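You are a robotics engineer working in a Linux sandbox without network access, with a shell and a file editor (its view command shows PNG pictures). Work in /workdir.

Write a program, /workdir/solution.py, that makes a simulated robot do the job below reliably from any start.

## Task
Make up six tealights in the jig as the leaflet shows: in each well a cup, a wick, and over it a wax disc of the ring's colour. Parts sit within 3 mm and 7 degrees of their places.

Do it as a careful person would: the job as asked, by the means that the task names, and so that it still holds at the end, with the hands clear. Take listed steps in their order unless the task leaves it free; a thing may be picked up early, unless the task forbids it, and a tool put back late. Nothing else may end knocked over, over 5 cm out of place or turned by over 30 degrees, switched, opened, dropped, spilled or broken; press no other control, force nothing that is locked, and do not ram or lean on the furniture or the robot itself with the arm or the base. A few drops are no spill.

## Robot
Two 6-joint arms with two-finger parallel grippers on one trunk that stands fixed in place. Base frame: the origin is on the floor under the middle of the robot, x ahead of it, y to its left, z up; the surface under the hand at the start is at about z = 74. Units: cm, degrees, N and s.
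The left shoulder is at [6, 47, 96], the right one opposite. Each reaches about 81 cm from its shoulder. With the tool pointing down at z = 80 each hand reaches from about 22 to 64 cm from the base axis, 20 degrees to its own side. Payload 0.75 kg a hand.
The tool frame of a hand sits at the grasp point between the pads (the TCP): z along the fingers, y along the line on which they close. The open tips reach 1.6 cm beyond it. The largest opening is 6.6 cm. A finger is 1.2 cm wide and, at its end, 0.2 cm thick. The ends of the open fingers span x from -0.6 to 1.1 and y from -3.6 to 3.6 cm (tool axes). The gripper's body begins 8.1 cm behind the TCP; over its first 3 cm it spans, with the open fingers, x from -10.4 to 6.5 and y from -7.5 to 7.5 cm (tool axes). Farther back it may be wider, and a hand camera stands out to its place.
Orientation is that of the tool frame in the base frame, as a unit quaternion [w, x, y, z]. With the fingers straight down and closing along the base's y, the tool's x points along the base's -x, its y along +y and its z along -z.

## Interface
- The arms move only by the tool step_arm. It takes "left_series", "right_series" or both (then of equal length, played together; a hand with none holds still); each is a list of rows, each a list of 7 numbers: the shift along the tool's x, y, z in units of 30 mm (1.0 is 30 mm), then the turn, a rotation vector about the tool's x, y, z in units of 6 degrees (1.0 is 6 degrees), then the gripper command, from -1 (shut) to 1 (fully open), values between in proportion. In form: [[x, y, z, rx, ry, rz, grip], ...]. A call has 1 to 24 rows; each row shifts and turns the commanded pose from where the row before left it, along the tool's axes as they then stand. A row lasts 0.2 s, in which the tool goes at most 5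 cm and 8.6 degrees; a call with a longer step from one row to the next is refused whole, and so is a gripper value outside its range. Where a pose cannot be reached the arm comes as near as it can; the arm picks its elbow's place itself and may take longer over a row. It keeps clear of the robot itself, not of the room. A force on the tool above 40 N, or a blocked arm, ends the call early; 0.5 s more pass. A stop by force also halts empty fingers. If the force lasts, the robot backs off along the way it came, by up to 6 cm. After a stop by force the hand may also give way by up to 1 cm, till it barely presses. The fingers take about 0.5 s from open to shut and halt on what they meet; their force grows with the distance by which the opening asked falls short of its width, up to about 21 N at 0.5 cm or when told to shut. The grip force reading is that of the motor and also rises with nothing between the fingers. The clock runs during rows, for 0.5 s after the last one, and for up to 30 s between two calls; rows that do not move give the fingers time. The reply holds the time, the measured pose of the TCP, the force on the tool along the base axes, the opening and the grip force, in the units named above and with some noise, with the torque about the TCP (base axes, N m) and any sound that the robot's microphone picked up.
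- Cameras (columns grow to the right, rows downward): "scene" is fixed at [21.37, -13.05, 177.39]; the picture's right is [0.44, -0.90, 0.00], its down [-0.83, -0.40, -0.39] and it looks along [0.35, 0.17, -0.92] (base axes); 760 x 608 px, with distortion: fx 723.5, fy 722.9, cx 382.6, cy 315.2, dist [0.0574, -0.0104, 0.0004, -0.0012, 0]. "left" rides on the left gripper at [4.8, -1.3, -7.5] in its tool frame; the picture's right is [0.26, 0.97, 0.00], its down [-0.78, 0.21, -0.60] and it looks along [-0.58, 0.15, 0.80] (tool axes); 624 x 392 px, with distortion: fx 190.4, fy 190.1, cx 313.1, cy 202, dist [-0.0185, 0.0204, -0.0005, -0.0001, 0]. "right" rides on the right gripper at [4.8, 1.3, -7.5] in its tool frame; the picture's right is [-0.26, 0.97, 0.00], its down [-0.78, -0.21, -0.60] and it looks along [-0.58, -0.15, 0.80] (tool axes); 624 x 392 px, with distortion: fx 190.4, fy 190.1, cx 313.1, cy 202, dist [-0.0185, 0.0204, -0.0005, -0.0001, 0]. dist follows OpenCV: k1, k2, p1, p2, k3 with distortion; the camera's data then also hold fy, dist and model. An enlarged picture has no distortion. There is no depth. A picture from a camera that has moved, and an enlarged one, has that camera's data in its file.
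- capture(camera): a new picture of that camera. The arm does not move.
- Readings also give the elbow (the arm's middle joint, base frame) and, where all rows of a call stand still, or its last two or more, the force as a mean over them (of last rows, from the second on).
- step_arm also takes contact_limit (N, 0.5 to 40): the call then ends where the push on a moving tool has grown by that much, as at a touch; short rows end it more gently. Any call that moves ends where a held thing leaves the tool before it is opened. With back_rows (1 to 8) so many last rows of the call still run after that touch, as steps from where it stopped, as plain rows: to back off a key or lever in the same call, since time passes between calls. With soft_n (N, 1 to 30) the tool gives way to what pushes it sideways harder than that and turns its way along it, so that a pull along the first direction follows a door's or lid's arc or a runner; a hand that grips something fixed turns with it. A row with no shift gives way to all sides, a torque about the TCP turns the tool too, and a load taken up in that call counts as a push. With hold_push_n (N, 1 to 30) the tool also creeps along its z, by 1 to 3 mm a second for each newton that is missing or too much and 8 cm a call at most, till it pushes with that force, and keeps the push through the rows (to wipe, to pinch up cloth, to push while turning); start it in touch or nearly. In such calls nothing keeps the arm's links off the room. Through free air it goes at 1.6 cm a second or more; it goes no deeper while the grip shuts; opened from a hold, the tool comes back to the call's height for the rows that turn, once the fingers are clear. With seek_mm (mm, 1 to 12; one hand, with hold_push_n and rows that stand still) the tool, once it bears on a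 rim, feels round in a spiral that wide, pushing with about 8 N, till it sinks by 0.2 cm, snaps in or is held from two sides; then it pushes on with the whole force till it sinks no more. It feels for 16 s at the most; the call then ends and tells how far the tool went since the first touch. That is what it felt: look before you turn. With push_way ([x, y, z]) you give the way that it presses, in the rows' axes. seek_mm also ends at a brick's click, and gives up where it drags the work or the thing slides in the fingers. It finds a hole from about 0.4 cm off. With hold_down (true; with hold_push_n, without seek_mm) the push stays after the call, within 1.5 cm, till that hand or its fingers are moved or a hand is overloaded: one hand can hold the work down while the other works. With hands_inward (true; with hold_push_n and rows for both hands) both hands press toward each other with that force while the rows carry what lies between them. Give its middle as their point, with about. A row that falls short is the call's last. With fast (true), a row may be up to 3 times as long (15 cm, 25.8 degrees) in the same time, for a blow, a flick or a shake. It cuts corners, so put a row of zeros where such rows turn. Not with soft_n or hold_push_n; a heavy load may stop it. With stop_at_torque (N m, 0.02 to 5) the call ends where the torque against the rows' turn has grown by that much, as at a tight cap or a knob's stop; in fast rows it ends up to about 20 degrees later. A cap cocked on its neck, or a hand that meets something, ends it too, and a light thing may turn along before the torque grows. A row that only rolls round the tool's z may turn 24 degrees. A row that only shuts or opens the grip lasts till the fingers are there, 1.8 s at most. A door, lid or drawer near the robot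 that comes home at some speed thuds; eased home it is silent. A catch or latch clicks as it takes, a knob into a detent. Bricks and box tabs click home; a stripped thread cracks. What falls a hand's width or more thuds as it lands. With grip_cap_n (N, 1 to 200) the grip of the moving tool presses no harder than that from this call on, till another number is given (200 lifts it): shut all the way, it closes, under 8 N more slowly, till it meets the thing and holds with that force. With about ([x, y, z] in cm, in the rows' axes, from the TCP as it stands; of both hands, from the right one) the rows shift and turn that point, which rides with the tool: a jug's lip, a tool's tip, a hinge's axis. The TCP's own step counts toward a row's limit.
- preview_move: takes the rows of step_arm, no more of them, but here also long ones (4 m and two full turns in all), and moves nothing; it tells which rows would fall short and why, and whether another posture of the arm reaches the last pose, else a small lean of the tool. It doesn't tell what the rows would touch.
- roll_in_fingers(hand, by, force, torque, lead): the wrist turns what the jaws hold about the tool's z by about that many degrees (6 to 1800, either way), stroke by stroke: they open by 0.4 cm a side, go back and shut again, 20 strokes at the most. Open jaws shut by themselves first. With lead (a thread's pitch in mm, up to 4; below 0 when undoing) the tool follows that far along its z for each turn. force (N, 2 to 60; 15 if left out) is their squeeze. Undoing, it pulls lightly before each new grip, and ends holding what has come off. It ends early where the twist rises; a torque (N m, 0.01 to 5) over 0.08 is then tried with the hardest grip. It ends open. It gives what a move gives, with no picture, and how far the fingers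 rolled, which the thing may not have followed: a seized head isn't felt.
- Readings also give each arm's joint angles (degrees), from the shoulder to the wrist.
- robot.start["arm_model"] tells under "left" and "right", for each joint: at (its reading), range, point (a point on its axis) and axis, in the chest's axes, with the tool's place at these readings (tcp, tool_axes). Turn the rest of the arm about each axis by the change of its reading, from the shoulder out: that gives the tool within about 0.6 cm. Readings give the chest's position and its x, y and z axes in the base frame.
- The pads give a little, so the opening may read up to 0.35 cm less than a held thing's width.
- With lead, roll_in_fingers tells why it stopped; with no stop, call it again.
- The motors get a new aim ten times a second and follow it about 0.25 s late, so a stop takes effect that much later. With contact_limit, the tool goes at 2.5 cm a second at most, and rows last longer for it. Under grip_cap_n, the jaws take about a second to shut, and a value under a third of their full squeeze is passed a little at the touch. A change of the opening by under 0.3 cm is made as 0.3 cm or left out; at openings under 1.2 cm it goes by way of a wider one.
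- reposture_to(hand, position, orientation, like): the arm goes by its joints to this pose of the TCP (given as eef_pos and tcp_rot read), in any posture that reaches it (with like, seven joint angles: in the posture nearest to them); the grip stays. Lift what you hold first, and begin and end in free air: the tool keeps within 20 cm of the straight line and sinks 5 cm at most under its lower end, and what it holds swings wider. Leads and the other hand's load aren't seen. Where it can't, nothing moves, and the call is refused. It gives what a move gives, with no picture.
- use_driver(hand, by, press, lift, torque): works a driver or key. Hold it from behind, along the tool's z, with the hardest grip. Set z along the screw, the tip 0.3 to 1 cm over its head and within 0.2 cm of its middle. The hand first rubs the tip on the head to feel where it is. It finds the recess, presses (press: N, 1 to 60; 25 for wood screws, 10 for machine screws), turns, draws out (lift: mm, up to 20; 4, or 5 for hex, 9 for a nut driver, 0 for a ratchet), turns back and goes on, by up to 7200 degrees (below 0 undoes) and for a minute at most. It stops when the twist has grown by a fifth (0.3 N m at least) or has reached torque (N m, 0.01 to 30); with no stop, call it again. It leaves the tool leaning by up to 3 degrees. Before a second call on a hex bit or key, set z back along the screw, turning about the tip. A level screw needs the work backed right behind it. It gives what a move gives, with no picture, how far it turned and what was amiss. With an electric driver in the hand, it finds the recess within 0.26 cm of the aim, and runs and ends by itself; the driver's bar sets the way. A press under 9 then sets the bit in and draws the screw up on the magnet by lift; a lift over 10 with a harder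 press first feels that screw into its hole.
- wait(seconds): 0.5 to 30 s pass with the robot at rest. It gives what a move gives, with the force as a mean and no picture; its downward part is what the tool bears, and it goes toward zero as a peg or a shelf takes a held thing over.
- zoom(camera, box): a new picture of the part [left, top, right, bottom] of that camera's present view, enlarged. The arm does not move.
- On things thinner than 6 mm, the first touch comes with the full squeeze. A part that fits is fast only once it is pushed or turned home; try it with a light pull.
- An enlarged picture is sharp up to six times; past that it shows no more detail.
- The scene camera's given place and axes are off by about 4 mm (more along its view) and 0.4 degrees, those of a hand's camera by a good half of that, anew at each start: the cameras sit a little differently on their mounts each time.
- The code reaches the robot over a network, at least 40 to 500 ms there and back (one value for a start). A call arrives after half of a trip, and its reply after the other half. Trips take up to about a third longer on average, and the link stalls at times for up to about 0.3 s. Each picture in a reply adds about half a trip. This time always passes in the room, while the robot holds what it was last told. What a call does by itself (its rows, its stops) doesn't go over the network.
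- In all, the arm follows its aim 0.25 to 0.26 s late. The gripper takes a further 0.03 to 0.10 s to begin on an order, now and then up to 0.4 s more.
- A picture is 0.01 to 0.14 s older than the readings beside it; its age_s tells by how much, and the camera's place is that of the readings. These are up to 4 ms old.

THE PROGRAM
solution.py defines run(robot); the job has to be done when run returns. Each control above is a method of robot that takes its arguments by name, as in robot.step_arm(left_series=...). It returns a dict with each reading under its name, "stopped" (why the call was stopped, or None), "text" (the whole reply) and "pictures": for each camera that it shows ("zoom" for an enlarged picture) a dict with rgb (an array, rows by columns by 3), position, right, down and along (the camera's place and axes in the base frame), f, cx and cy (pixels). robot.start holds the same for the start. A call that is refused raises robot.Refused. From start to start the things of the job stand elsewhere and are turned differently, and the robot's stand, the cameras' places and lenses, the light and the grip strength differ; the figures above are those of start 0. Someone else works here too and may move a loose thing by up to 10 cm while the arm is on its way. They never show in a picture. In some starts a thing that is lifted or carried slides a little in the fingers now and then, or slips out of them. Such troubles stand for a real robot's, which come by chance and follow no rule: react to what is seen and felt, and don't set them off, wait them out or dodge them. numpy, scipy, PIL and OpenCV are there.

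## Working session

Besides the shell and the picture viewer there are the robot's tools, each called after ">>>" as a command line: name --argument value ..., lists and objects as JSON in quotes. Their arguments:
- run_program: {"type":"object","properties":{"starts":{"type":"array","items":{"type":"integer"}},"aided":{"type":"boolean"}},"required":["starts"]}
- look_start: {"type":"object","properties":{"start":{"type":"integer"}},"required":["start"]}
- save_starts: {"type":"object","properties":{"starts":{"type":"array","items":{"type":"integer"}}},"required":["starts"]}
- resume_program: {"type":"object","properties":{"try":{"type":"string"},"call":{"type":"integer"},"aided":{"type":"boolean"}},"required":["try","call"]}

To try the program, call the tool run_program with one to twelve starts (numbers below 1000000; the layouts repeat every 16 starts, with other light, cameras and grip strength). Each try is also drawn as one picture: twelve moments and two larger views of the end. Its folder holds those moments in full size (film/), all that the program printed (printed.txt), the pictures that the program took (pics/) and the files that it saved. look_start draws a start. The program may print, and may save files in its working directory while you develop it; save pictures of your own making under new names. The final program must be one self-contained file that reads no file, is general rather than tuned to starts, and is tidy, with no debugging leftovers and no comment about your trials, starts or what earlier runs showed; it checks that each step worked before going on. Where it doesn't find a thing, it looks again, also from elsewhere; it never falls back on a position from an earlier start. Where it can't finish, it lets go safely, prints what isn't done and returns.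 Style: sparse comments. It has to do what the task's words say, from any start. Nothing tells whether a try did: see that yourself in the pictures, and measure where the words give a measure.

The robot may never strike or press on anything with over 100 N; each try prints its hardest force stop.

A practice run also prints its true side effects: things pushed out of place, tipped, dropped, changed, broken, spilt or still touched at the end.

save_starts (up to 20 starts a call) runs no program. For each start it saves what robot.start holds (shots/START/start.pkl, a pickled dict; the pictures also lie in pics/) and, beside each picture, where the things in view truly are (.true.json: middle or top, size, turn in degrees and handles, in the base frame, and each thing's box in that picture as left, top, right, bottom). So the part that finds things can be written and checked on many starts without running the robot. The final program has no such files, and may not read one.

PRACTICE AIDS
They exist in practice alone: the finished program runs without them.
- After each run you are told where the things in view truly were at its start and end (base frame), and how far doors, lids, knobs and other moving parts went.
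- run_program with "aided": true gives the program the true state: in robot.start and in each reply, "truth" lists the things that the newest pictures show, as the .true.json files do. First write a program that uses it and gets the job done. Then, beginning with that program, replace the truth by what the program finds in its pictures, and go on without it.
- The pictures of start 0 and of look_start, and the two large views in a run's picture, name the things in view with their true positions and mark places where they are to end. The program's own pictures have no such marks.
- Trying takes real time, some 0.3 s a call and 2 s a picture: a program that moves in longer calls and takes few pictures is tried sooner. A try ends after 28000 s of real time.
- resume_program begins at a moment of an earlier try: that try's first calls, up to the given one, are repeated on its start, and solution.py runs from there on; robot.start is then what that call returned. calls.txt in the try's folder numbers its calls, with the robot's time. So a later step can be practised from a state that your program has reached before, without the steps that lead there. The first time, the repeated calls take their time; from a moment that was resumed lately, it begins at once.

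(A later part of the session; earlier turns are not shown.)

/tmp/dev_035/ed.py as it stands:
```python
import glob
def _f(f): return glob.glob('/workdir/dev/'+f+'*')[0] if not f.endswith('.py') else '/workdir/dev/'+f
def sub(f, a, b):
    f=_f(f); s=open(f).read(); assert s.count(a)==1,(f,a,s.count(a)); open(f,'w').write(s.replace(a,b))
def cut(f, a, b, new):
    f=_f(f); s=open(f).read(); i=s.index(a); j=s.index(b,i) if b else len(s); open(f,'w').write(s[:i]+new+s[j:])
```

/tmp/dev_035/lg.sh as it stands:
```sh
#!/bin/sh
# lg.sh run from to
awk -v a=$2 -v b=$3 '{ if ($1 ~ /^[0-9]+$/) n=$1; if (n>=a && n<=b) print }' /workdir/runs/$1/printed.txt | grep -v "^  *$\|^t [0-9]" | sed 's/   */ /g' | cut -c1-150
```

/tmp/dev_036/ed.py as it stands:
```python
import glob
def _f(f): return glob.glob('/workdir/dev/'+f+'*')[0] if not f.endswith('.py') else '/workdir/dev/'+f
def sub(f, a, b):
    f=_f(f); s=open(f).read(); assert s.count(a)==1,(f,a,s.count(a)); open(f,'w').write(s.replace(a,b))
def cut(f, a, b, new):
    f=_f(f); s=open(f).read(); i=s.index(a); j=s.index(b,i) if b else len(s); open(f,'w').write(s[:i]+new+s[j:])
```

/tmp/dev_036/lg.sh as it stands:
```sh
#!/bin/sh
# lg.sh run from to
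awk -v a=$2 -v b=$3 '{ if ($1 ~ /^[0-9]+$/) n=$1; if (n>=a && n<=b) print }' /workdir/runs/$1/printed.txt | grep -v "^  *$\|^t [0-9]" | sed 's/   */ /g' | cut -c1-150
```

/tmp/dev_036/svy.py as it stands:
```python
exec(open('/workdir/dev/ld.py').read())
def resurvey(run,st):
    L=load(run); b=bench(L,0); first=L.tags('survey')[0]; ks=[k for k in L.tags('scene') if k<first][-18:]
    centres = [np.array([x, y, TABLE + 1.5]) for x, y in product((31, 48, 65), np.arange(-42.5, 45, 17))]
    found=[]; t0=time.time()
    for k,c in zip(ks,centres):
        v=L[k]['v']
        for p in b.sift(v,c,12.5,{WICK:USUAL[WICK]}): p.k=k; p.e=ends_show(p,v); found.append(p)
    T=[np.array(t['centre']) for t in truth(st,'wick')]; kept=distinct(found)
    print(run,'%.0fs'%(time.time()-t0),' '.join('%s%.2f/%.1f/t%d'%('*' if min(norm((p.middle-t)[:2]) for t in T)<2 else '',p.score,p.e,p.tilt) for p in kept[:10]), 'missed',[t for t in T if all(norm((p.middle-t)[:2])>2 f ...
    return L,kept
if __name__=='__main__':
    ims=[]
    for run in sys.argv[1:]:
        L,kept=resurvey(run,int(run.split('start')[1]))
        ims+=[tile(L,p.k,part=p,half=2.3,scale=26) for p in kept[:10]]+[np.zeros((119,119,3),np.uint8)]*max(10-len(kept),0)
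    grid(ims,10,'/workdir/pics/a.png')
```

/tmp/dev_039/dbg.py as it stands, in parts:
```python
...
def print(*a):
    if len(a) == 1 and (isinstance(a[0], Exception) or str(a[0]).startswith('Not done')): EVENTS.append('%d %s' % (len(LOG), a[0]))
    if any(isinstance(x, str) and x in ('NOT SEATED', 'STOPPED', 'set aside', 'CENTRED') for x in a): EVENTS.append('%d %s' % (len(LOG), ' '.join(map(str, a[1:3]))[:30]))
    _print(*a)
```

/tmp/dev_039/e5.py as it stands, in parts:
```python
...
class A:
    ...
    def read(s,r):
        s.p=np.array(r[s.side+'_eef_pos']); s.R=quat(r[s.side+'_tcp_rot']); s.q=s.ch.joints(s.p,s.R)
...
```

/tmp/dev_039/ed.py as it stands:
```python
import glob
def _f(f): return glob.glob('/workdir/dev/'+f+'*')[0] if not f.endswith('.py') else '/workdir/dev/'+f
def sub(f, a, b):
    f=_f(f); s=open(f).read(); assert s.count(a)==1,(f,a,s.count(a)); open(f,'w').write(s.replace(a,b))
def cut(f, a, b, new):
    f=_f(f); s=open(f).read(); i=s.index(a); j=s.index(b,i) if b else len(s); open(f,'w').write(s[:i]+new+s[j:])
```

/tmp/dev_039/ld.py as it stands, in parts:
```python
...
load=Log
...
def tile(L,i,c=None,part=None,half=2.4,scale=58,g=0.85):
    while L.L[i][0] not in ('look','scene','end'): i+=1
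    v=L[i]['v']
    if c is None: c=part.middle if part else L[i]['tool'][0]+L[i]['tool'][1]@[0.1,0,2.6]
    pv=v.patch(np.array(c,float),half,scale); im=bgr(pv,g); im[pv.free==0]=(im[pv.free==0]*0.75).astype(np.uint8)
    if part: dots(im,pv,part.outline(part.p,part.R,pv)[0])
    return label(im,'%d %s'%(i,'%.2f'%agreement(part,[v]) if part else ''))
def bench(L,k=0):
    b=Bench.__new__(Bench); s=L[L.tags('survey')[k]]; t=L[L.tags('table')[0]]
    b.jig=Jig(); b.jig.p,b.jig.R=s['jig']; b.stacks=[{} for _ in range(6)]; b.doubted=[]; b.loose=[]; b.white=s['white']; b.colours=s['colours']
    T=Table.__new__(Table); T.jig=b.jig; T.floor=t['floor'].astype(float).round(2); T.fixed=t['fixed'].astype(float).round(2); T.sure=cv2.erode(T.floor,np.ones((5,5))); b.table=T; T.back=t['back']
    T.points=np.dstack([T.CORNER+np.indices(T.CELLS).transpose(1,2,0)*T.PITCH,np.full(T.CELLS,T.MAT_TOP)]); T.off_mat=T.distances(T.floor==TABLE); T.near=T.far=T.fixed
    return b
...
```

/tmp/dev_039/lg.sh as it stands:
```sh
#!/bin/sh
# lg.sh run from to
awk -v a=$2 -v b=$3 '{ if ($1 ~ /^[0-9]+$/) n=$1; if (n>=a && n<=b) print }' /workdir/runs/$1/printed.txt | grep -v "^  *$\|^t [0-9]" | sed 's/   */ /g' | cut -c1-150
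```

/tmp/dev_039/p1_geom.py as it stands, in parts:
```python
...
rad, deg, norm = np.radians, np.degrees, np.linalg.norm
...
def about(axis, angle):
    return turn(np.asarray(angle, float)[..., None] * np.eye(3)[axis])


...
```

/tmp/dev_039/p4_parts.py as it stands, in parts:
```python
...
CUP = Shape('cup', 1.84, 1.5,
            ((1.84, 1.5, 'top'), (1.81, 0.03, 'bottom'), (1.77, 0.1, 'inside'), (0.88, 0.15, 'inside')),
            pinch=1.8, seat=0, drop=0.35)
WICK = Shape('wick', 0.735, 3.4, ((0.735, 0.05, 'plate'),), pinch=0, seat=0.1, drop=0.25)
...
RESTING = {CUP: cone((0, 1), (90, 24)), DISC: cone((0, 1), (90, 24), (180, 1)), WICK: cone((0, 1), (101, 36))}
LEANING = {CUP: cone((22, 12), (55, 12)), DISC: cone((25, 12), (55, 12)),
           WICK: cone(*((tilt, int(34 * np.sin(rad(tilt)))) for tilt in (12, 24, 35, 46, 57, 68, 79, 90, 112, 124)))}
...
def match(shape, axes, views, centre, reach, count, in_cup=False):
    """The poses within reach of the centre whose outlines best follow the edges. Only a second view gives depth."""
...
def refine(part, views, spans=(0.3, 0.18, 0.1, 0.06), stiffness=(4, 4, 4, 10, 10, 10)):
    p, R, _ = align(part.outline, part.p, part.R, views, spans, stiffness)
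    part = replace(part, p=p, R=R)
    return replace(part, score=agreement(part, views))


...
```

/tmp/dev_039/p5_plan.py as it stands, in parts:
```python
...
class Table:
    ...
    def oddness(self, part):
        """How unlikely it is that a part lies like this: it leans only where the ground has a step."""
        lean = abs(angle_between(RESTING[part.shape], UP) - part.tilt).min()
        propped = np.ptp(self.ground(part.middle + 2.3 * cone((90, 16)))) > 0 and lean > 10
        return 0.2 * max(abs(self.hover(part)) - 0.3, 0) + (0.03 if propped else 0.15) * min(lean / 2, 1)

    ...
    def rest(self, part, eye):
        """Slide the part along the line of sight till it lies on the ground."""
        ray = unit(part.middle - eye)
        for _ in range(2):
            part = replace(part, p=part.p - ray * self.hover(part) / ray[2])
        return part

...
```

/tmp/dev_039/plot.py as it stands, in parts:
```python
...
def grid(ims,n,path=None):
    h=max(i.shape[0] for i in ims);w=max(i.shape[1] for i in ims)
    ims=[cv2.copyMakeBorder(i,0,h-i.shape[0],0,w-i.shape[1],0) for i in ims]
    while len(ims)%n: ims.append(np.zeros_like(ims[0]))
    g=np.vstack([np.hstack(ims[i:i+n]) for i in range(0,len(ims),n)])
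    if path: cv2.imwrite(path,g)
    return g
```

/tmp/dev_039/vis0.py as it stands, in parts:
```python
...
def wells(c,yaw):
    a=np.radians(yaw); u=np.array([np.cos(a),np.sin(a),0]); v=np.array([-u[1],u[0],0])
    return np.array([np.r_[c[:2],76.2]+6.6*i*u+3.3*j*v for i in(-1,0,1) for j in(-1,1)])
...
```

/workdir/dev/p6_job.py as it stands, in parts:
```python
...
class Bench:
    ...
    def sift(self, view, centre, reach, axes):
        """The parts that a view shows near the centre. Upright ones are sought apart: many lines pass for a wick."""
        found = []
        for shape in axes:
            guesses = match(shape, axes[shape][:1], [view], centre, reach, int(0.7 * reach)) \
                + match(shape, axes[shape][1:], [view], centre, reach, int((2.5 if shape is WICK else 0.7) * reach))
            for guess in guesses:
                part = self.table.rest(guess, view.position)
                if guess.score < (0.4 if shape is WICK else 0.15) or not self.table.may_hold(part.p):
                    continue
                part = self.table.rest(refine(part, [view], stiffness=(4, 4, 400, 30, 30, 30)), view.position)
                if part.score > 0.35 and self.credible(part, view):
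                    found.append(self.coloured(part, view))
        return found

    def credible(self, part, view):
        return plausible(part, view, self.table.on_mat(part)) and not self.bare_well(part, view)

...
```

```bash
cd /workdir && cat > /tmp/u6.py <<'E'
exec(open('/workdir/dev/ld.py').read())
L=load('039_start16'); b=bench(L)
b.jig.p=np.array([33.76,1.42,76.2]); b.jig.R=about(2,rad(-42.5))
v=L[57]['v']; c=np.array([67.7,27.8,76.3])
axes={CUP: np.vstack([RESTING[CUP], LEANING[CUP]])}
f=b.sift(v,c,7.5,axes); print(f,[b.table.oddness(p) for p in f])
for g in match(CUP,axes[CUP][1:],[v],c,7.5,5):
    p=b.table.rest(g,v.position); q=b.table.rest(refine(p,[v],stiffness=(4, 4, 400, 30, 30, 30)),v.position); print(g,p,q,b.credible(q,v),b.table.oddness(q))
ims=[tile(L,57,c=c,half=6,scale=40), tile(L,57,part=L[220]['part'],half=6,scale=40)]
grid(ims,2,'/tmp/a.png')
print(b.sift(L[69]['v'],b.jig.wells[1],7.5,axes))
E
python3 /tmp/u6.py; sed -n '/^class Table/,/^def /p' dev/p5_plan.py
```

```text
[<cup [72.16 25.45 75.4 ] t50@1 s0.37>] [0.15]
<cup [67.3  35.38 74.91] t55@0 s0.49> <cup [66.86 35.19 75.51] t55@0 s0.49> <cup [66.84 35.41 75.52] t55@-0 s0.33> False 0.03
<cup [67.12 32.22 75.24] t55@0 s0.47> <cup [66.92 32.19 75.51] t55@0 s0.47> <cup [66.84 32.1  75.51] t55@0 s0.37> False 0.03
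<cup [69.35 29.66 77.34] t55@0 s0.43> <cup [71.2  29.59 75.51] t55@0 s0.43> <cup [71.38 29.81 75.52] t56@1 s0.37> False 0.15
<cup [68.98 24.42 77.83] t55@0 s0.43> <cup [71.34 23.46 75.51] t55@0 s0.43> <cup [71.46 23.59 75.5 ] t55@-3 s0.30> False 0.15
<cup [69.52 26.23 77.98] t55@0 s0.42> <cup [72.15 25.53 75.51] t55@0 s0.42> <cup [72.16 25.45 75.4 ] t50@1 s0.37> True 0.15
[<cup [31.16 11.04 78.04] t88@48 s0.41>]
class Table:
    """A height map of the table, its two mats and whatever else stands on it."""
    PITCH, CORNER, CELLS = 0.2, np.array([14.0, -62.0]), (380, 620)
    MAT, MAT_TOP = np.array([13.0, 11.0]), TABLE + 0.9

    def __init__(self, view, jig):
        self.jig = jig
        self.points = np.dstack([self.CORNER + np.indices(self.CELLS).transpose(1, 2, 0) * self.PITCH,
                                 np.full(self.CELLS, self.MAT_TOP)])
        x, y = self.points[..., 0], self.points[..., 1]
        photo = cv2.GaussianBlur(view.colour(self.points), (0, 0), 1) + 1
        seen = view.shows(self.points) & (x > 30) & (x < 82) & ~self.inside(jig.p, jig.R, jig.HALF + 2)
        bare = np.median(photo[seen & (x < 38) & (abs(y) < 40)], axis=0)
        dark = np.where(photo.sum(-1) < 0.5 * bare.sum(), 1, -1).astype(np.float32) * seen
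        self.floor = np.full(self.CELLS, TABLE)
        for _ in range(2):
            p, R, _ = align(self.mat_outline, *self.find_mat(dark), [view], (0.8, 0.5, 0.3), [1, 1, 1e5, 1e8, 1e8, 1])
            self.floor[self.inside(p, R, self.MAT)], dark[self.inside(p, R, self.MAT)] = self.MAT_TOP, -1
            seen &= ~self.inside(p, R, self.MAT + 1)
        tint = norm(photo / photo.sum(-1, keepdims=True) - bare / bare.sum(), axis=-1)
        other = cv2.morphologyEx(((tint > 0.018) & seen).astype(np.uint8), cv2.MORPH_CLOSE, np.ones((5, 5)))
        other = cv2.morphologyEx(other, cv2.MORPH_OPEN, np.ones((25, 25))) * (x > 38)
        depth = cv2.distanceTransform(other, cv2.DIST_L2, 3) * self.PITCH
        # Behind the mats the leaflet leans back; other large things are taken for trays.
        self.back = x[self.floor > TABLE].max() + 3.5
        self.fixed = np.maximum.reduce([self.floor, TABLE + 1.7 * (x - self.back),
                                        TABLE + other * (x < self.back) * np.clip(2.2 + 0.6 * depth, 3, 7)])
        self.fixed[x < 18.5] = TABLE + 13  # the robot itself
        self.near = self.far = self.fixed
        self.sure = cv2.erode(self.floor, np.ones((5, 5)))
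        self.off_mat = self.distances(self.floor == TABLE)

    def inside(self, p, R, half):
        return (abs((self.points - p) @ R[:, :2]) < half).all(-1)

    def find_mat(self, dark):
        small, best = np.ascontiguousarray(dark[::2, ::2]), (-np.inf,)
        offsets = (np.indices((101, 101)).transpose(1, 2, 0) - 50) * 2 * self.PITCH
        for yaw in rad(np.arange(-90, 90, 3)):
            beyond = (abs(offsets @ about(2, yaw)[:2, :2]) - self.MAT).max(-1)
            score = cv2.filter2D(small, -1, 2.0 * (beyond < 0) - (beyond < 2), borderType=cv2.BORDER_CONSTANT)
            i, j = np.unravel_index(score.argmax(), score.shape)
            best = max(best, (score[i, j], yaw, 2 * i, 2 * j))
        return self.points[best[2:]], about(2, best[1])

    def mat_outline(self, p, R, view):
        sides, t = heading(np.arange(4) * np.pi / 2)[:, None], np.linspace(-0.95, 0.95, 30)[:, None]
        tangents = np.cross(UP, sides) + 0 * t
        points = p + ((sides + t * tangents) * np.r_[self.MAT, 0]).reshape(-1, 3) @ R.T
        seen = view.shows(points)
        return points[seen], (tangents.reshape(-1, 3) @ R.T)[seen], np.ones(seen.sum())

    def cell(self, points):
        index = np.clip(np.round((points[..., :2] - self.CORNER) / self.PITCH), 0, np.subtract(self.CELLS, 1))
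        return tuple(np.moveaxis(index.astype(int), -1, 0))

    def ground(self, points):
        """The height of what a part at these points surely rests on."""
        local = ((points - self.jig.p) @ self.jig.R)[..., :2]
        in_well = norm(local[..., None, :] - Jig.WELLS[:, :2], axis=-1).min(-1) < 2.3
        on_jig = (abs(local) < Jig.HALF - 0.4).all(-1)
        return np.where(on_jig, Jig.TOP - Jig.DEPTH * in_well, self.sure[self.cell(points)])

    def on_mat(self, part):
        return self.sure[self.cell(part.middle)] > TABLE

    def may_hold(self, p):
        """Whether a part can have got to this point."""
        near = self.off_mat[self.cell(p)] < 15 or norm(p - self.jig.p) < 25
        return near and self.fixed[self.cell(p)] < TABLE + 3.4

    def oddness(self, part):
        """How unlikely it is that a part lies like this: it leans only where the ground has a step."""
        lean = abs(angle_between(RESTING[part.shape], UP) - part.tilt).min()
        propped = np.ptp(self.ground(part.middle + 2.3 * cone((90, 16)))) > 0 and lean > 10
        return 0.2 * max(abs(self.hover(part)) - 0.3, 0) + (0.03 if propped else 0.15) * min(lean / 2, 1)

    def hover(self, part):
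        points = part.surface()
        return (points[:, 2] - self.ground(points)).min()

    def rest(self, part, eye):
        """Slide the part along the line of sight till it lies on the ground."""
        ray = unit(part.middle - eye)
        for _ in range(2):
            part = replace(part, p=part.p - ray * self.hover(part) / ray[2])
        return part

    def heights(self, parts, with_jig=True):
        heights = self.fixed.copy()
        if with_jig:
            heights[self.inside(self.jig.p, self.jig.R, Jig.HALF)] = Jig.TOP
        for part in parts:
            points = part.surface()
            np.maximum.at(heights, self.cell(points), points[:, 2])
        return heights

    def distances(self, free):
        return cv2.distanceTransform(free.astype(np.uint8), cv2.DIST_L2, 5) * self.PITCH

    def gaps(self, heights):
        """Distance from each cell to the nearest thing on the table or to its front edge."""
        return self.distances((heights <= TABLE) & (self.points[..., 0] > 20))

    def beware(self, heights):
        self.near, self.far = cv2.dilate(heights, np.ones((3, 3))) + 0.12, cv2.dilate(heights, np.ones((9, 9))) + 0.5

    def room(self, p, R, openings):
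        """How far the hand stays above the heights to beware of, at each of these poses."""
        fingers = np.vstack([(FINGER_POINTS + [0, w / 2, 0]) * [1, side, 1] for w in openings for side in (-1, 1)])
        gaps = []
        for points, heights in ((fingers, self.near), (BODY_POINTS, self.far)):
            points = p[:, None] + points @ np.swapaxes(R, 1, 2)
            gaps.append((points[..., 2] - heights[self.cell(points)]).min(1))
        return np.minimum(*gaps)


# ---------------------------------------------------------------- planning

SQUEEZE = 8  # newtons
SPARE = 1.3  # how much wider than a part the fingers come and go


def strain(arm, p, R):
```

View /tmp/a.png

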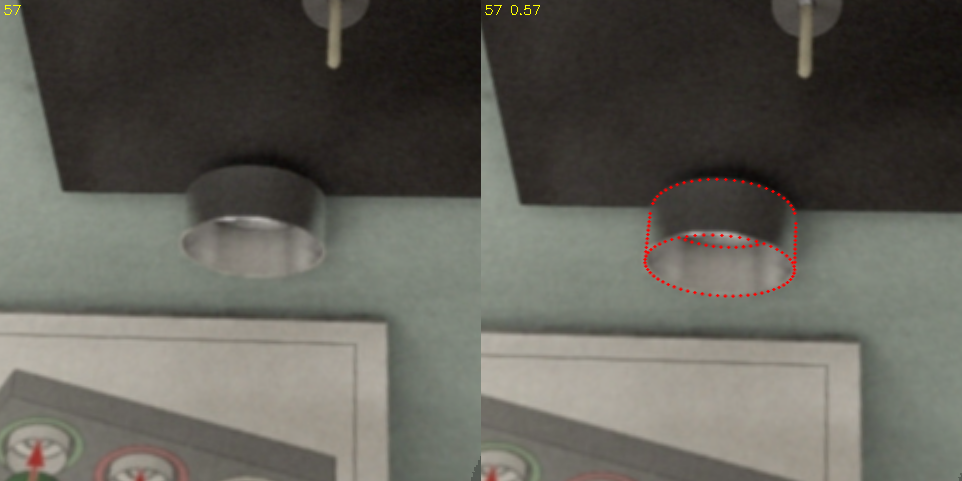

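```bash
cd /workdir && cat > /tmp/u7.py <<'E'
exec(open('/workdir/dev/ld.py').read())
L=load('039_start16'); b=bench(L)
b.jig.p=np.array([33.76,1.42,76.2]); b.jig.R=about(2,rad(-42.5))
v=L[57]['v']; c=np.array([67.7,27.8,76.3])
axes={CUP: np.vstack([RESTING[CUP], LEANING[CUP]])}
for k,g in enumerate(match(CUP,axes[CUP][1:],[v],c,7.5,25)):
    p=b.table.rest(g,v.position); q=b.table.rest(refine(p,[v],stiffness=(4, 4, 400, 30, 30, 30)),v.position)
    if norm(q.p-[67.6,28,74.6])<3: print(k,g,p,q,b.credible(q,v),b.table.oddness(q))
E
python3 /tmp/u7.py
```

```text
6 <cup [67.22 28.16 75.4 ] t22@0 s0.40> <cup [67.76 28.07 74.69] t22@0 s0.40> <cup [67.46 28.09 74.83] t27@0 s0.61> True 0.03
16 <cup [67.62 27.   76.4 ] t55@0 s0.32> <cup [68.36 26.82 75.51] t55@0 s0.32> <cup [68.39 27.   75.53] t56@2 s0.30> True 0.03
20 <cup [66.01 28.08 74.98] t55@-30 s0.26> <cup [65.07 28.28 76.41] t55@-30 s0.26> <cup [65.27 28.2  76.38] t54@-29 s0.25> True 0.03
```

```bash
cd /workdir && python3 - <<'E'
exec(open('dev/ed.py').read())
sub('p6_job',"int((2.5 if shape is WICK else 0.7) * reach))","int((2.5 if shape is WICK else 1.5) * reach))")
E
cat dev/svy.py; time python3 dev/svy.py 039_start16 039_start26 039_start28 039_start29 039_start30 039_start31 037_start17 037_start18 037_start23 2>&1 | cut -c1-220
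```

```text
exec(open('/workdir/dev/ld.py').read())
def resurvey(run,st,shapes=SHAPES):
    L=load(run); b=bench(L,0); first=L.tags('survey')[0]; ks=[k for k in L.tags('scene') if k<first][-18:]
    centres = [np.array([x, y, TABLE + 1.5]) for x, y in product((31, 48, 65), np.arange(-42.5, 45, 17))]
    found=[]; t0=time.time()
    for k,c in zip(ks,centres):
        v=L[k]['v']
        for p in b.sift(v,c,12.5,{s:USUAL[s] for s in shapes}): p.k=k; found.append(p)
    kept=distinct([p for p in found if not b.accounted(p)]); out=[]
    for s in shapes:
        T=[np.array(t['centre']) for t in truth(st,s.name)]; K=sorted([p for p in kept if p.shape is s],key=lambda p:-p.score)
        out.append(s.name[0].upper()+' '+' '.join('%s%d%s'%('*' if min(norm((p.middle-t)[:2]) for t in T)<2 else '',100*p.score,'t%d'%p.tilt if p.tilt>8 else '') for p in K[:9])+''.join(' MISS%s'%t for t in T if all(norm((p.middle-t)[:2])>2 for p in K)))
    print(run[:3],run[9:],'%.0fs'%(time.time()-t0),' | '.join(out),flush=True)
    return L,kept
if __name__=='__main__':
    for run in sys.argv[1:]: resurvey(run,int(run.split('start')[1]))
039 16 35s C 72 *70 *68 *65t23 *63t20 *41t24 | W *80 *79 *78 76 *74 *72 40 | D 93 *93 *92 *92 *88 *84t23 56t25
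039 26 36s C *73t11 *71 *69 *63 *62t23 60t23 | W 81 *79 *78 *78 *76 *58 42 | D 93 *93 *92 *92t9 *91 *88 56t21
039 28 37s C *77 75 *71t8 *70 *68 *43t28 | W *81 *81 78 *77 *76 *76t101 | D 93 *93 *92 *91 *88 *86t13 55t23 35t25
039 29 36s C 73 *70 *69t26 *69 *67 *65 | W *80 *80 76 *71 *67 *64 41 | D *93 *92 *90 *90 *89 83t33 58t25 56t24 56t25
039 30 37s C *74 *73 *69t23 *66t22 64 *45t25 | W *80 *77 *77 *75 73 *62 36 | D *93 *92 *91 *90 *87 86t8 57t27 38
039 31 35s C *76 75 *74 *65 *65 *65t19 | W *82 80 *80 *79 *72 *71t99 | D 93 *92 *88t9 *88 *87 *83t35 57t21 57t23 56t27
037 17 36s C 75 *70 *65 *63t9 *50t21 *39t23 | W 82 *81 *80 *78 *73 *60 | D 93 *92 *91 *90 *90t25 *80t19
037 18 37s C *73 71 *71 *70 *67 *65 | W *83 *79 *78 77 *71 *69 | D *92 *91 *91 90 *90t19 *84t24 61t29 60t28 59t28
037 23 36s C *74 *71 70t20 *69 *64 *49t24 | W 76 *74t98 *72 *72 *68 *47 36 | D *94 93 *92 *92 *92 *87
real	5m26.674s
user	5m15.178s
sys	0m6.550s
```

```bash
cd /workdir && sh dev/lg.sh 039_start26 290 345; cat dev/p2_arm.py
```

```text
 290 1464 settle [ 0.1 -0.8 -0.8] (0.05, 0.12, 16) [2.0, -0.1, -1.3]
 290 1466 settle [-0.8 -0.5 -1.4] (0.3, 0.5, 3) [-1.6, -2.2, 2.4]
 290 1485 settle [1.6 0.4 0.5] (0.05, 0.12, 12) [-3.3, -3.4, -1.3]
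 290 1487 settle [ 0.7 -0.3 0.5] (0.12, 0.08, 3) [1.9, 1.7, 3.1]
 292 1496 SEATED 2 <gdisc [34.65 -4.29 75.75] t0@-76 s0.46> off [ 0.05 -0.03 -0.02]
 295 1507 ident <cdisc [ 55.32 -37.01 74.87] t0@163 s0.92> hover -0.03
 296 1507 grasp right tilt 8 beta 8 [ 0.2 -0. 2.18] q [ 11. 39. -76. 2. 44. -8.] room [0.38]
 296 1519 settle [-0.3 -0.4 0.1] (0.1, 0.06, 6) [-1.2, -0.4, -0.5]
 298 1528 held [ 0.25 -0.02 2.26] beta 8 d [ 0.13 -0.02 0.06] 1.4 deg s0.79 w 3.31
 303 1544 held [ 0.24 -0.02 2.3 ] beta 8 d [-0.01 -0. 0.03] 0.1 deg s0.66 w 3.31
 305 1544 jig d [ 0.02 -0.02 0.01] 0.05 deg q0.70
 305 1544 SEATED 5 <wick [39.73 3.7 75.69] t0@6 s0.56> off [ 0.03 0.05 -0. ]
the right hand is held up
 306 1588 settle [ 0.4 1.1 -0.3] (0.3, 0.08, 4) [3.9, 3.1, -0.1]
 308 1598 ident <cdisc [ 31.9 -17.67 74.01] t0@156 s0.86> hover 0.01
 309 1598 set aside
 311 1605 survey [33.9 -1.01 76.2 ] 11.78 [0, 0, 3] [0, 0, 3]
 314 1615 ident <rdisc [ 58.08 -26.71 74.89] t0@177 s0.92> hover -0.01
 315 1615 grasp right tilt 8 beta 8 [ 0.2 -0. 2.18] q [ 21. 29. -57. 0. 54. 6.] room [0.38]
 315 1625 settle [-0.4 -0.5 -0.1] (0.1, 0.06, 6) [1.9, 1.0, -1.0]
 317 1634 held [ 0.11 -0.01 2.24] beta 8 d [ 0.01 -0.01 0.06] 1.7 deg s0.82 w 3.28
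 322 1648 held [ 0.09 -0.01 2.29] beta 8 d [-0.03 -0. 0.05] 0.3 deg s0.73 w 3.28
 324 1648 jig d [ 0.01 -0.02 -0.01] -0.00 deg q0.63
 324 1648 SEATED 4 <wick [41. -2.78 75.64] t1@13 s0.60> off [-0. 0.07 0. ]
 325 1662 settle [ 0.1 0.1 -0.6] (0.05, 0.12, 16) [-5.1, -5.7, -2.4]
 325 1664 settle [ 0.4 -0.2 0.4] (0.3, 0.5, 3) [1.8, 1.9, 3.5]
 325 1672 settle [0.1 0.2 0.6] (0.05, 0.12, 12) [-6.0, -6.6, -1.5]
 325 1675 settle [ 0.1 -1. -0.3] (0.12, 0.08, 3) [2.2, 2.4, -1.6]
 327 1685 SEATED 4 <rdisc [41.02 -2.97 75.75] t0@-78 s0.49> off [-0. -0.13 0.01]
 330 1693 ident <gdisc [ 65.69 -23.69 74.82] t0@171 s0.85> hover -0.08
 331 1693 grasp right tilt 23 beta 23 [ 0.61 -0. 2.2 ] q [ 21. 21. -43. -2. 44. 7.] room [0.38]
 331 1709 settle [0.7 0.1 1.9] (0.1, 0.06, 6) [-9.2, -4.0, -1.7]
 333 1719 held [0.8 0. 2.55] beta 23 d [0.09 0. 0.19] 2.1 deg s0.74 w 3.28
 338 1735 held [ 0.78 -0.01 2.58] beta 23 d [-0.01 -0.01 0.03] 0.1 deg s0.71 w 3.28
 340 1735 jig d [0. 0.05 0.03] 0.02 deg q0.70
 340 1735 SEATED 1 <wick [26.85 0.84 75.67] t0@103 s0.57> off [0.02 0. 0. ]
 341 1744 settle [0.3 0.3 0.1] (0.05, 0.12, 16) [0.9, 2.2, -0.5]
 341 1746 settle [-0.7 0.5 -0.5] (0.3, 0.5, 3) [2.0, 1.3, 4.0]
 341 1748 settle [-0.1 0.3 0.4] (0.05, 0.12, 12) [0.7, 3.2, 3.6]
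 341 1752 settle [ 0.5 -0.1 0.7] (0.12, 0.08, 3) [-3.4, -6.4, 4.8]
 343 1762 SEATED 1 <gdisc [26.68 0.89 75.74] t0@-165 s0.48> off [-0.14 0.04 -0.03]


# ---------------------------------------------------------------- arms

# Cross-sections of a finger in the tool frame, from its tip back.
FINGER = np.array([[[x, y, z] for x in xs for y in ys] for z, xs, ys in (
    (1.6, (-0.6, 0.75), (0, 0.25)), (-4, (-1.7, 1.9), (0.2, 2.8)), (-7, (-2.3, 3), (0.3, 3)))])
OPEN = 6.6


def past_fingers(view, p, R, width):
    for side, piece in product((-1, 1), (FINGER[:2], FINGER[1:])):
        view = view.without(p + (piece.reshape(-1, 3) + [0, width / 2, 0]) * [1, side, 1] @ R.T, 0.06)
    return replace(view, tool=(p, R))


class Stopped(Exception):
    """A move ended early."""


class Arm:
    """One arm, with a fitted model of where its hand truly is and of the friction in its joints."""

    PRIOR = np.r_[rad([2.5] * 6 + [0.1, 2, 2, 2, 2, 0.1]), [0.5] * 3, rad([0.3] * 3), [0.2] * 3, rad([0.3] * 3)]
    LAG = rad([[-0.17, -0.74, -0.1, -0.13, -0.3, -0.15], [0.17, 0.16, 0.56, 0.13, 0.15, 0.15]])
    LAG_PER_CM = rad([[0, 0.021, 0, 0.08, 0.04, 0], [0, 0.051, 0, 0.08, 0.04, 0]])

    def __init__(self, robot, side):
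        self.robot, self.side, self.outward = robot, side, 1 if side == 'left' else -1
        self.chain = Chain(robot.start['arm_model'][side], np.round(robot.start['chest position'], 1))
        self.fault, self.sightings = np.zeros(24), []
        self.extra_lag, self.way = np.zeros((2, 6)), np.zeros(6, int)
        self.read(robot.start)
        self.lose_step()
        self.opening, self.lens = OPEN, robot.start['pictures'][side]
        p, R = self.chain.pose(self.q)
        self.mount = R.T @ (self.lens['position'] - p), R.T @ camera_axes(self.lens)
        self.sight = past_fingers(View.of(self.lens, *self.mount), np.zeros(3), np.eye(3), OPEN)

    def read(self, reply):
        R = Rotation.from_quat(np.roll(reply[self.side + '_tcp_rot'], -1)).as_matrix()
        self.q = self.chain.joints(np.array(reply[self.side + '_eef_pos']), R)
        self.width, self.posture = reply[self.side + '_width'], list(reply[self.side + '_joint angles'])
        return reply

    def pose(self, q=None, fault=None):
        """The true pose of the tool: joint offsets, sag under the hand's weight and a shift of the base."""
        q, x = self.q if q is None else q, self.fault if fault is None else fault
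        p, R = self.chain.pose(q + x[:6] - x[6:12] * self.chain.levers(q, 13)[..., 2, :] / 30)
        base = turn(x[15:18])
        return (p - self.chain.shoulder) @ base.T + self.chain.shoulder + x[12:15], base @ R

    def camera(self, q=None, fault=None):
        x = self.fault if fault is None else fault
        p, R = self.pose(q, x)
        return p + R @ (self.mount[0] + x[18:21]), R @ turn(x[21:24]) @ self.mount[1]

    def solve(self, p, R):
        """The readings at which the tool truly has this pose."""
        q = goal = self.chain.joints(p, R)
        for _ in range(4):
            q = q + wrap(goal - self.chain.joints(*self.pose(q)))
        return q

    def reaches(self, points, R):
        return self.chain.margin(self.solve(points, np.tile(R, (len(points), 1, 1)))) > -2

    def within_reach(self, p, R):
        """The point, drawn toward the shoulder as far as it takes to reach it."""
        points = p + np.arange(20)[:, None] * unit((self.chain.shoulder - p) * [1, 1, 0])
        return points[np.argmax(self.reaches(points, R))]

    def calibrate(self):
        q, position, axes = (np.array(column) for column in zip(*self.sightings))

        def misfit(x):
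            p, R = self.camera(q, x)
            spin = rotvec(R @ np.swapaxes(axes, 1, 2))
            shift = p - position + np.cross(spin, 12 * axes[..., 2])
            return np.r_[shift.ravel() / 0.03, spin.ravel() / rad(0.08), x / self.PRIOR]

        self.fault = least_squares(misfit, self.fault, x_scale=self.PRIOR, loss='soft_l1', f_scale=2).x

    def look(self, points=None):
        """A hand-camera picture, enlarged on the given points."""
        box = frame(self.lens, *self.camera(), points)
        picture = self.robot.zoom(camera=self.side, box=box)['pictures']['zoom']
        R = camera_axes(picture) @ self.mount[1].T
        self.q = self.chain.joints(picture['position'] - R @ self.mount[0], R)
        return past_fingers(View.of(picture, *self.camera()), *self.pose(), self.width)

    def lag(self, q):
        """How far each joint trails its command, going down and going up."""
        return self.LAG + self.LAG_PER_CM * self.chain.levers(q, 13)[2] + self.extra_lag

    def lose_step(self):
        self.aim, self.command, self.sent, self.in_step = self.q, self.q, self.chain.pose(self.q), False

    def sync(self):
        """Make the robot's commanded pose equal to the one kept here. Only for free air."""
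        command = self.q + self.lag(self.q).mean(0)
        p, R = self.chain.pose(command)
        orientation = np.roll(Rotation.from_matrix(R).as_quat(), 1)
        try:
            self.read(self.robot.reposture_to(hand=self.side, position=p.tolist(), orientation=orientation.tolist(),
                                              like=self.posture))
        except self.robot.Refused:
            return
        self.aim, self.command, self.sent, self.in_step = self.q, command, (p, R), True

    def send(self, commands, **options):
        rows, (p, R) = [], self.sent
        for command in commands:
            there, turned = self.chain.pose(command)
            angle = max(norm(rotvec(R.T @ turned)), *abs(command - self.command))
            count = int(max(norm(there - p) / 4.6, deg(angle) / 8)) + 1
            for there, turned in zip(*self.chain.pose(np.linspace(self.command, command, count + 1)[1:])):
                shift, spin = np.round(R.T @ (there - p), 2), np.round(deg(rotvec(R.T @ turned)), 2)
                rows.append([*shift / 3, *spin / 6, self.opening / 3.3 - 1])
                p, R = p + R @ shift, R @ turn(rad(spin))
            self.command, self.sent = command, (p, R)
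        for batch in np.array_split(np.array(rows), (len(rows) + 23) // 24):
            reply = self.read(self.robot.step_arm(**{self.side + '_series': batch.tolist()}, **options))
            if reply['stopped'] or 'out of reach' in reply['text']:
                self.lose_step()
                raise Stopped(reply['stopped'] or f'the {self.side} hand fell short')

    def follow(self, path, learn=True, **options):
        """Run through joint readings, leading each moving joint by its friction."""
        commands, start = [], self.q
        for q in path:
            moving, lag = abs(q - self.aim) > 1e-5, self.lag(q)
            self.way = np.where(moving, q > self.aim, self.way)
            lead = np.where(moving, lag[self.way, range(6)], lag.mean(0))
            if not commands:
                commands.append(self.aim + 0.7 * lead + 0.3 * lag.mean(0))
            commands.append(q + lead)
            self.aim = q
        self.send(commands + commands[-1:], **options)
        if learn:
            moved = moving & ((self.q - start) * (2 * self.way - 1) > rad(0.5))
            self.extra_lag[self.way, range(6)] += 0.25 * moved * np.clip(self.aim - self.q, -0.008, 0.008)

    def move(self, points, R, step=2.0, **options):
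        """Go straight to each point in turn."""
        path, (p0, R0) = [], self.pose(self.aim)
        for p in np.reshape(points, (-1, 3)):
            spin = rotvec(R @ R0.T)
            share = eased(max(norm(p - p0) / step, deg(norm(spin)) / (2.5 * step)))
            path.extend(self.solve(p0 + share * (p - p0), turn(share * spin) @ R0))
            p0, R0 = p, R
        self.follow(path, **options)

    def raised(self, q, height):
        """The joint angles with the shoulder lifted till the TCP is at least that high."""
        for _ in range(2):
            lift = np.maximum(height - self.pose(q)[0][..., 2], 0) / self.chain.levers(q, 0)[..., 2, 1]
            q = q + lift[..., None] * np.eye(6)[1]
        return q

    def sweep(self, stops, step=3.5):
        """Turn the joints evenly from stop to stop, without letting the tool dip."""
        if not self.in_step:
            self.sync()
        path, start = [], self.aim
        for stop in stops:
            p, R = self.pose(np.linspace(start, stop, 20))
            length = norm(np.diff(p, axis=0), axis=1).sum()
            spin = deg(norm(rotvec(R[1:] @ np.swapaxes(R[:-1], 1, 2)), axis=1)).sum()
            share = eased(max(length / step, spin / (2 * step)))
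            q = self.raised(start + share * (stop - start), p[0, 2] + share[:, 0] * (p[-1, 2] - p[0, 2]))
            path.extend(self.raised(q, self.pose(q)[0][:, 2] + 2 * np.maximum(0.3 - self.chain.clearance(q), 0)))
            start = stop
        self.follow(path)

    def travel(self, p, R, height=84.0):
        """Rise to the height, swing round and come down on the pose."""
        ends = self.aim, self.solve(p, R)
        self.sweep([self.raised(q, height) for q in ends if self.pose(q)[0][2] < height - 0.3] + [ends[1]])

    def settle(self, p, sideways, upward, tries, point=np.zeros(3), keep_pressing=False):
        """Nudge the joints till a point of the tool is at p. The shoulder sticks badly on its way up."""
        tolerance, push = np.array([sideways, sideways, upward]), np.zeros((2, 6))
        masks = [np.r_[mask, 0] for mask in np.ndindex(2, 2, 2, 2, 2) if 0 < sum(mask) < 4]
        for attempt in range(tries + 1):
            tcp, R = self.pose()
            miss, self.aim = (p - tcp - R @ point) / tolerance, self.q
            last = attempt == tries or max(norm(miss[:2]), abs(miss[2])) < 1
            if attempt == tries and norm(miss * tolerance) > 0.15 and not keep_pressing:
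                self.send([self.q + self.lag(self.q).mean(0)])
            if norm(miss * tolerance) > (1.5 if not last else 0.6 if keep_pressing else 0.2 + norm(tolerance)):
                raise Stopped(f'the {self.side} hand is held up')
            if last:
                return
            J = self.chain.levers(self.q, -point[2]) / tolerance[:, None]
            steps = [np.clip(mask * np.linalg.lstsq(J * mask, miss, rcond=None)[0], -0.035, 0.035) for mask in masks]
            step = min(steps, key=lambda s: norm(J @ s - miss) + 0.25 * np.count_nonzero(s) + 1.5 * (s[1] > 0)
                       + 0.5 * deg(norm(s)))
            way, lag, self.aim = (step > 0).astype(int), self.lag(self.q), self.q + step
            self.send([self.aim + np.where(step, (lag + push)[way, range(6)], lag.mean(0))] * 2)
            short = (step != 0) * (self.aim - self.q)
            push[way, range(6)] += 0.6 * short + rad(0.04) * np.sign(step) * (short * step > 0.7 * step ** 2)
            push = np.clip(push, -0.012, 0.012)

    def fingers(self, opening, force=200):
        self.opening = opening
        self.send([self.command] * 2, grip_cap_n=force)

    def park(self):
        self.travel(*self.pose(self.chain.station(-self.outward * 66, 22, 98)), 88)
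        self.sync()

    def come_round(self):
        """From far out to the side, fold in close to the base before swinging past the furniture there."""
        if self.outward * self.q[0] > rad(45):
            for bearing, radius, roll in ((90, 35, -90), (90, 11, -90), (0, 11, -90), (-20, 27, 0)):
                self.sweep([self.chain.station(self.outward * bearing, radius, 107, self.outward * roll)], 2.5)


def eased(count):
    """Shares of a way for about so many rows, slower at both ends."""
    t = np.linspace(0, 1, int(count * 1.25) + 3)[1:, None]
    return t - 0.6 * np.sin(2 * np.pi * t) / (2 * np.pi)
```

```bash
cd /workdir && awk 'length>120 {print FILENAME": "FNR}' dev/p?_*.py; ./build.sh e14 && python3 -c "import solution" && cat dev/e14.py build.sh
```

```text
def run(robot):
  try:
    job=Job(robot); trace()
    job.do()
    keep('end',v=job.scene.look(job.jig.bounds(1)))
    summary(job)
  finally: dump()
#!/bin/sh
cd /workdir; cat dev/p[0-9]_*.py > solution.py
if [ -n "$1" ]; then cat dev/dbg.py dev/$1.py >> solution.py; fi
python3 -m py_compile solution.py
```

>>> run_program --starts '[33,53,39,34,51,36,38,40,41,43,32,44]'

```text
start 33: the program ran to its end; ended at 1502 s after 838 calls; force stops 0; side effects: none; picture: runs/040_start33/film.png
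truly, at the start (base frame, cm): tealight jig middle [53.5, 3.0, 75.1], turned -90.0 degrees; tealight cup middle [48.4, 41.4, 75.3], turned -42.0 degrees; wick middle [68.5, 18.9, 75.7], turned 135.0 degrees; cream wax disc middle [66.9, -20.2, 75.5], turned -146.0 degrees; tealight cup middle [40.5, 17.5, 75.3], turned 85.0 degrees; wick middle [49.0, 21.9, 76.6], turned -37.0 degrees; red wax disc middle [55.4, -11.3, 75.3], turned 118.0 degrees; tealight cup middle [58.7, 41.4, 75.3], turned 176.0 degrees; wick middle [61.7, 36.2, 76.6], turned -13.0 degrees; green wax disc middle [54.5, -30.0, 75.5], turned -90.0 degrees; tealight cup middle [67.3, 39.4, 75.6], turned -118.0 degrees; wick middle [49.6, -13.9, 76.6], turned 137.0 degrees; red wax disc middle [41.4, -11.5, 75.2], turned -23.0 degrees; tealight cup middle [55.6, 35.5, 75.6], turned 101.0 degrees; wick middle [57.3, -23.1, 76.6], turned 32.0 degrees; green wax disc middle [67.5, -10.6, 75.1], turned -51.0 degrees
truly, at the end (base frame, cm): tealight jig middle [53.3, 2.9, 75.1], turned -92.0 degrees; tealight cup middle [50.2, 9.6, 76.3], turned -145.0 degrees; wick middle [56.5, 2.7, 77.4], turned 97.0 degrees; cream wax disc middle [50.1, 9.5, 76.3], turned -63.0 degrees; tealight cup middle [56.8, 9.3, 76.3], turned 68.0 degrees; wick middle [50.1, 9.5, 77.4], turned -70.0 degrees; red wax disc middle [56.7, 9.3, 76.3], turned 151.0 degrees; tealight cup middle [49.7, -3.6, 76.3], turned 77.0 degrees; wick middle [56.7, 9.3, 77.4], turned -68.0 degrees; green wax disc middle [49.7, -3.6, 76.3], turned -78.0 degrees; tealight cup middle [56.3, -3.8, 76.3], turned 175.0 degrees; wick middle [49.9, 3.0, 77.4], turned 156.0 degrees; red wax disc middle [49.9, 3.0, 76.3], turned -62.0 degrees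; tealight cup middle [56.6, 2.7, 76.3], turned 35.0 degrees; wick middle [56.2, -3.8, 77.4], turned 56.0 degrees; green wax disc middle [56.5, 2.7, 76.3], turned 49.0 degrees
, 5.0]
 330  1417 SEATED 3 <gdisc [36.54  1.68 75.73] t0@-135 s0.59> off [-0.04 -0.16 -0.02]
 331  1441 stroke [26.68 -0.84 76.2 ] [0.84 0.55] 6.00 False from [33.35  0.95 76.2 ] -74.96
 332  1459 stroke [31.97  2.26 76.24] [0.99 0.14] 6.00 False from [38.8   3.24 76.24] -81.79
 333  1477 stroke [37.35  4.25 76.25] [0.97 0.23] 6.00 False from [44.53  3.88 76.25] -76.51
 334  1492 stroke [42.44 11.42 76.27] [ 0.99 -0.17] 4.50 False from [50.42  4.31 76.27] -81.91
                                                                                                                                                                                                                                                                                                                                                                                                                                                                                                                                                                                                                                                                                                                                                                                                                                                                                                                                                                                                                                                                                                                                                                                                                                                                                                                                                                                                                                                                                                                                                                                                                                                                                                                                                                                                                             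                                                                                                                                                                                                                                                   
t 1500 placed 18 events: 315 SA

start 53: the program ran to its end; ended at 1924 s after 1008 calls; force stops 0; side effects: none; picture: runs/040_start53/film.png
truly, at the start (base frame, cm): tealight jig middle [46.5, 0.7, 75.1], turned 5.0 degrees; tealight cup middle [61.7, 40.4, 75.2], turned 11.0 degrees; wick middle [67.5, 41.2, 74.4], turned 9.0 degrees; cream wax disc middle [67.9, -16.7, 75.2], turned 48.0 degrees; tealight cup middle [62.2, 32.0, 75.6], turned 170.0 degrees; wick middle [47.9, 23.5, 76.6], turned -34.0 degrees; red wax disc middle [41.5, -10.6, 75.2], turned -84.0 degrees; tealight cup middle [68.3, 30.2, 75.6], turned 168.0 degrees; wick middle [46.3, 34.2, 76.6], turned 87.0 degrees; green wax disc middle [57.9, -32.3, 75.5], turned 33.0 degrees; tealight cup middle [48.1, 16.9, 75.6], turned 76.0 degrees; wick middle [68.7, -23.9, 75.7], turned -12.0 degrees; red wax disc middle [52.0, -21.2, 75.5], turned 38.0 degrees; tealight cup middle [61.6, 16.3, 75.5], turned 4.0 degrees; wick middle [46.9, -26.1, 76.6], turned 13.0 degrees; green wax disc middle [60.5, -13.0, 75.5], turned -5.0 degrees
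truly, at the end (base frame, cm): tealight jig middle [46.3, 0.4, 75.1], turned 9.0 degrees; tealight cup middle [52.3, 4.7, 76.3], turned -35.0 degrees; wick middle [52.3, 4.7, 77.4], turned 117.0 degrees; cream wax disc middle [52.2, 4.6, 76.3], turned 130.0 degrees; tealight cup middle [40.3, -3.8, 76.3], turned 131.0 degrees; wick middle [45.8, 3.8, 77.4], turned -65.0 degrees; red wax disc middle [46.7, -2.8, 76.3], turned -124.0 degrees; tealight cup middle [53.3, -1.8, 76.3], turned 83.0 degrees; wick middle [39.3, 2.6, 77.4], turned 51.0 degrees; green wax disc middle [53.3, -1.7, 76.3], turned 67.0 degrees; tealight cup middle [45.8, 3.7, 76.3], turned 60.0 degrees; wick middle [53.3, -1.8, 77.4], turned 27.0 degrees; red wax disc middle [39.3, 2.6, 76.3], turned 79.0 degrees; tealight cup middle [46.8, -2.8, 76.3], turned 13.0 degrees; wick middle [46.7, -2.9, 77.4], turned 34.0 degrees; green wax disc middle [45.8, 3.7, 76.3], turned 37.0 degrees
.4  0.  -0.1] (0.05, 0.12, 12) [5.1, 4.6, -2.2]
 370  1857     settle [ 0.6 -0.4  0.7] (0.12, 0.08, 3) [-9.0, -8.3, 7.4]
 372  1867 SEATED 5 <cdisc [41.72  3.77 75.75] t0@-33 s0.49> off [ 0.03 -0.12 -0.01]
 373  1893 stroke [25.39 -2.23 76.21] [0.92 0.39] 5.25 False from [35.43  0.02 76.21] 4.92
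 374  1912 stroke [30.2   3.59 76.2 ] [ 0.97 -0.23] 6.00 False from [40.59  1.66 76.2 ] 4.58
                                                                                                                                                                                                                                                                                                                                                                                                                                                                                                                                                                                                                                                                                                                                                                                                                                                                                                                                                                                                                                                                                                                                                                                                                                                                                                                                                                                                                                                                                                                                                                                                                                                                                                                                                                                                                                                                                                                                                                                                                                                                                
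t 1921 placed 18 events: 85 the cup is not in the fingers as it was; 87 no cup there; 188 SA; 239 SA; 309 SA

start 39: the program ran to its end; ended at 1491 s after 871 calls; force stops 0; side effects: none; picture: runs/040_start39/film.png
truly, at the start (base frame, cm): tealight jig middle [53.5, -2.0, 75.1], turned -90.0 degrees; tealight cup middle [46.4, 35.1, 75.6], turned 153.0 degrees; wick middle [51.7, 12.0, 75.7], turned -125.0 degrees; cream wax disc middle [54.6, -17.2, 75.5], turned -47.0 degrees; tealight cup middle [47.1, 26.6, 75.6], turned 143.0 degrees; wick middle [57.5, 11.9, 75.7], turned 123.0 degrees; red wax disc middle [47.4, -16.7, 75.5], turned -167.0 degrees; tealight cup middle [60.7, 33.4, 75.6], turned 66.0 degrees; wick middle [47.3, 11.6, 74.4], turned -176.0 degrees; green wax disc middle [68.4, -22.8, 75.5], turned 80.0 degrees; tealight cup middle [53.5, 32.1, 75.6], turned 89.0 degrees; wick middle [63.6, -16.8, 76.6], turned 14.0 degrees; red wax disc middle [58.8, -35.6, 75.5], turned 99.0 degrees; tealight cup middle [67.0, 20.4, 75.4], turned -91.0 degrees; wick middle [59.3, -15.5, 76.6], turned -35.0 degrees; green wax disc middle [49.8, -28.6, 75.5], turned 1.0 degrees
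truly, at the end (base frame, cm): tealight jig middle [53.8, -2.6, 75.1], turned -92.0 degrees; tealight cup middle [50.7, 4.0, 76.3], turned 111.0 degrees; wick middle [57.2, 3.8, 77.4], turned -130.0 degrees; cream wax disc middle [50.7, 4.0, 76.3], turned -16.0 degrees; tealight cup middle [57.3, 3.8, 76.3], turned 127.0 degrees; wick middle [57.0, -2.8, 77.4], turned 103.0 degrees; red wax disc middle [50.4, -2.5, 76.3], turned -149.0 degrees; tealight cup middle [57.1, -2.8, 76.3], turned 29.0 degrees; wick middle [50.6, 4.0, 77.4], turned 156.0 degrees; green wax disc middle [57.0, -2.7, 76.3], turned 114.0 degrees; tealight cup middle [50.5, -2.5, 76.3], turned 55.0 degrees; wick middle [50.4, -2.5, 77.4], turned 44.0 degrees; red wax disc middle [57.3, 3.9, 76.3], turned 149.0 degrees; tealight cup middle [56.8, -9.3, 76.3], turned -93.0 degrees; wick middle [56.7, -9.3, 77.4], turned -14.0 degrees; green wax disc middle [50.2, -9.1, 76.3], turned 39.0 degrees

 320  1408 SEATED 3 <gdisc [38.51 -0.37 75.76] t0@-115 s0.44> off [-0.03 -0.01  0.01]
 321  1425 stroke [28.39  1.9  76.2 ] [ 0.94 -0.33] 6.00 False from [35.23 -0.32 76.2 ] -91.50
 322  1442 stroke [34.19 -3.75 76.21] [ 0.99 -0.1 ] 6.00 False from [41.26 -2.43 76.21] -95.97
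 323  1460 stroke [40.74 -1.75 76.19] [ 1.   -0.04] 5.25 False from [47.63 -2.02 76.19] -92.27
 324  1479 stroke [44.4  -9.57 76.16] [ 0.9  -0.44] 2.25 False from [52.4  -2.49 76.16] -98.28
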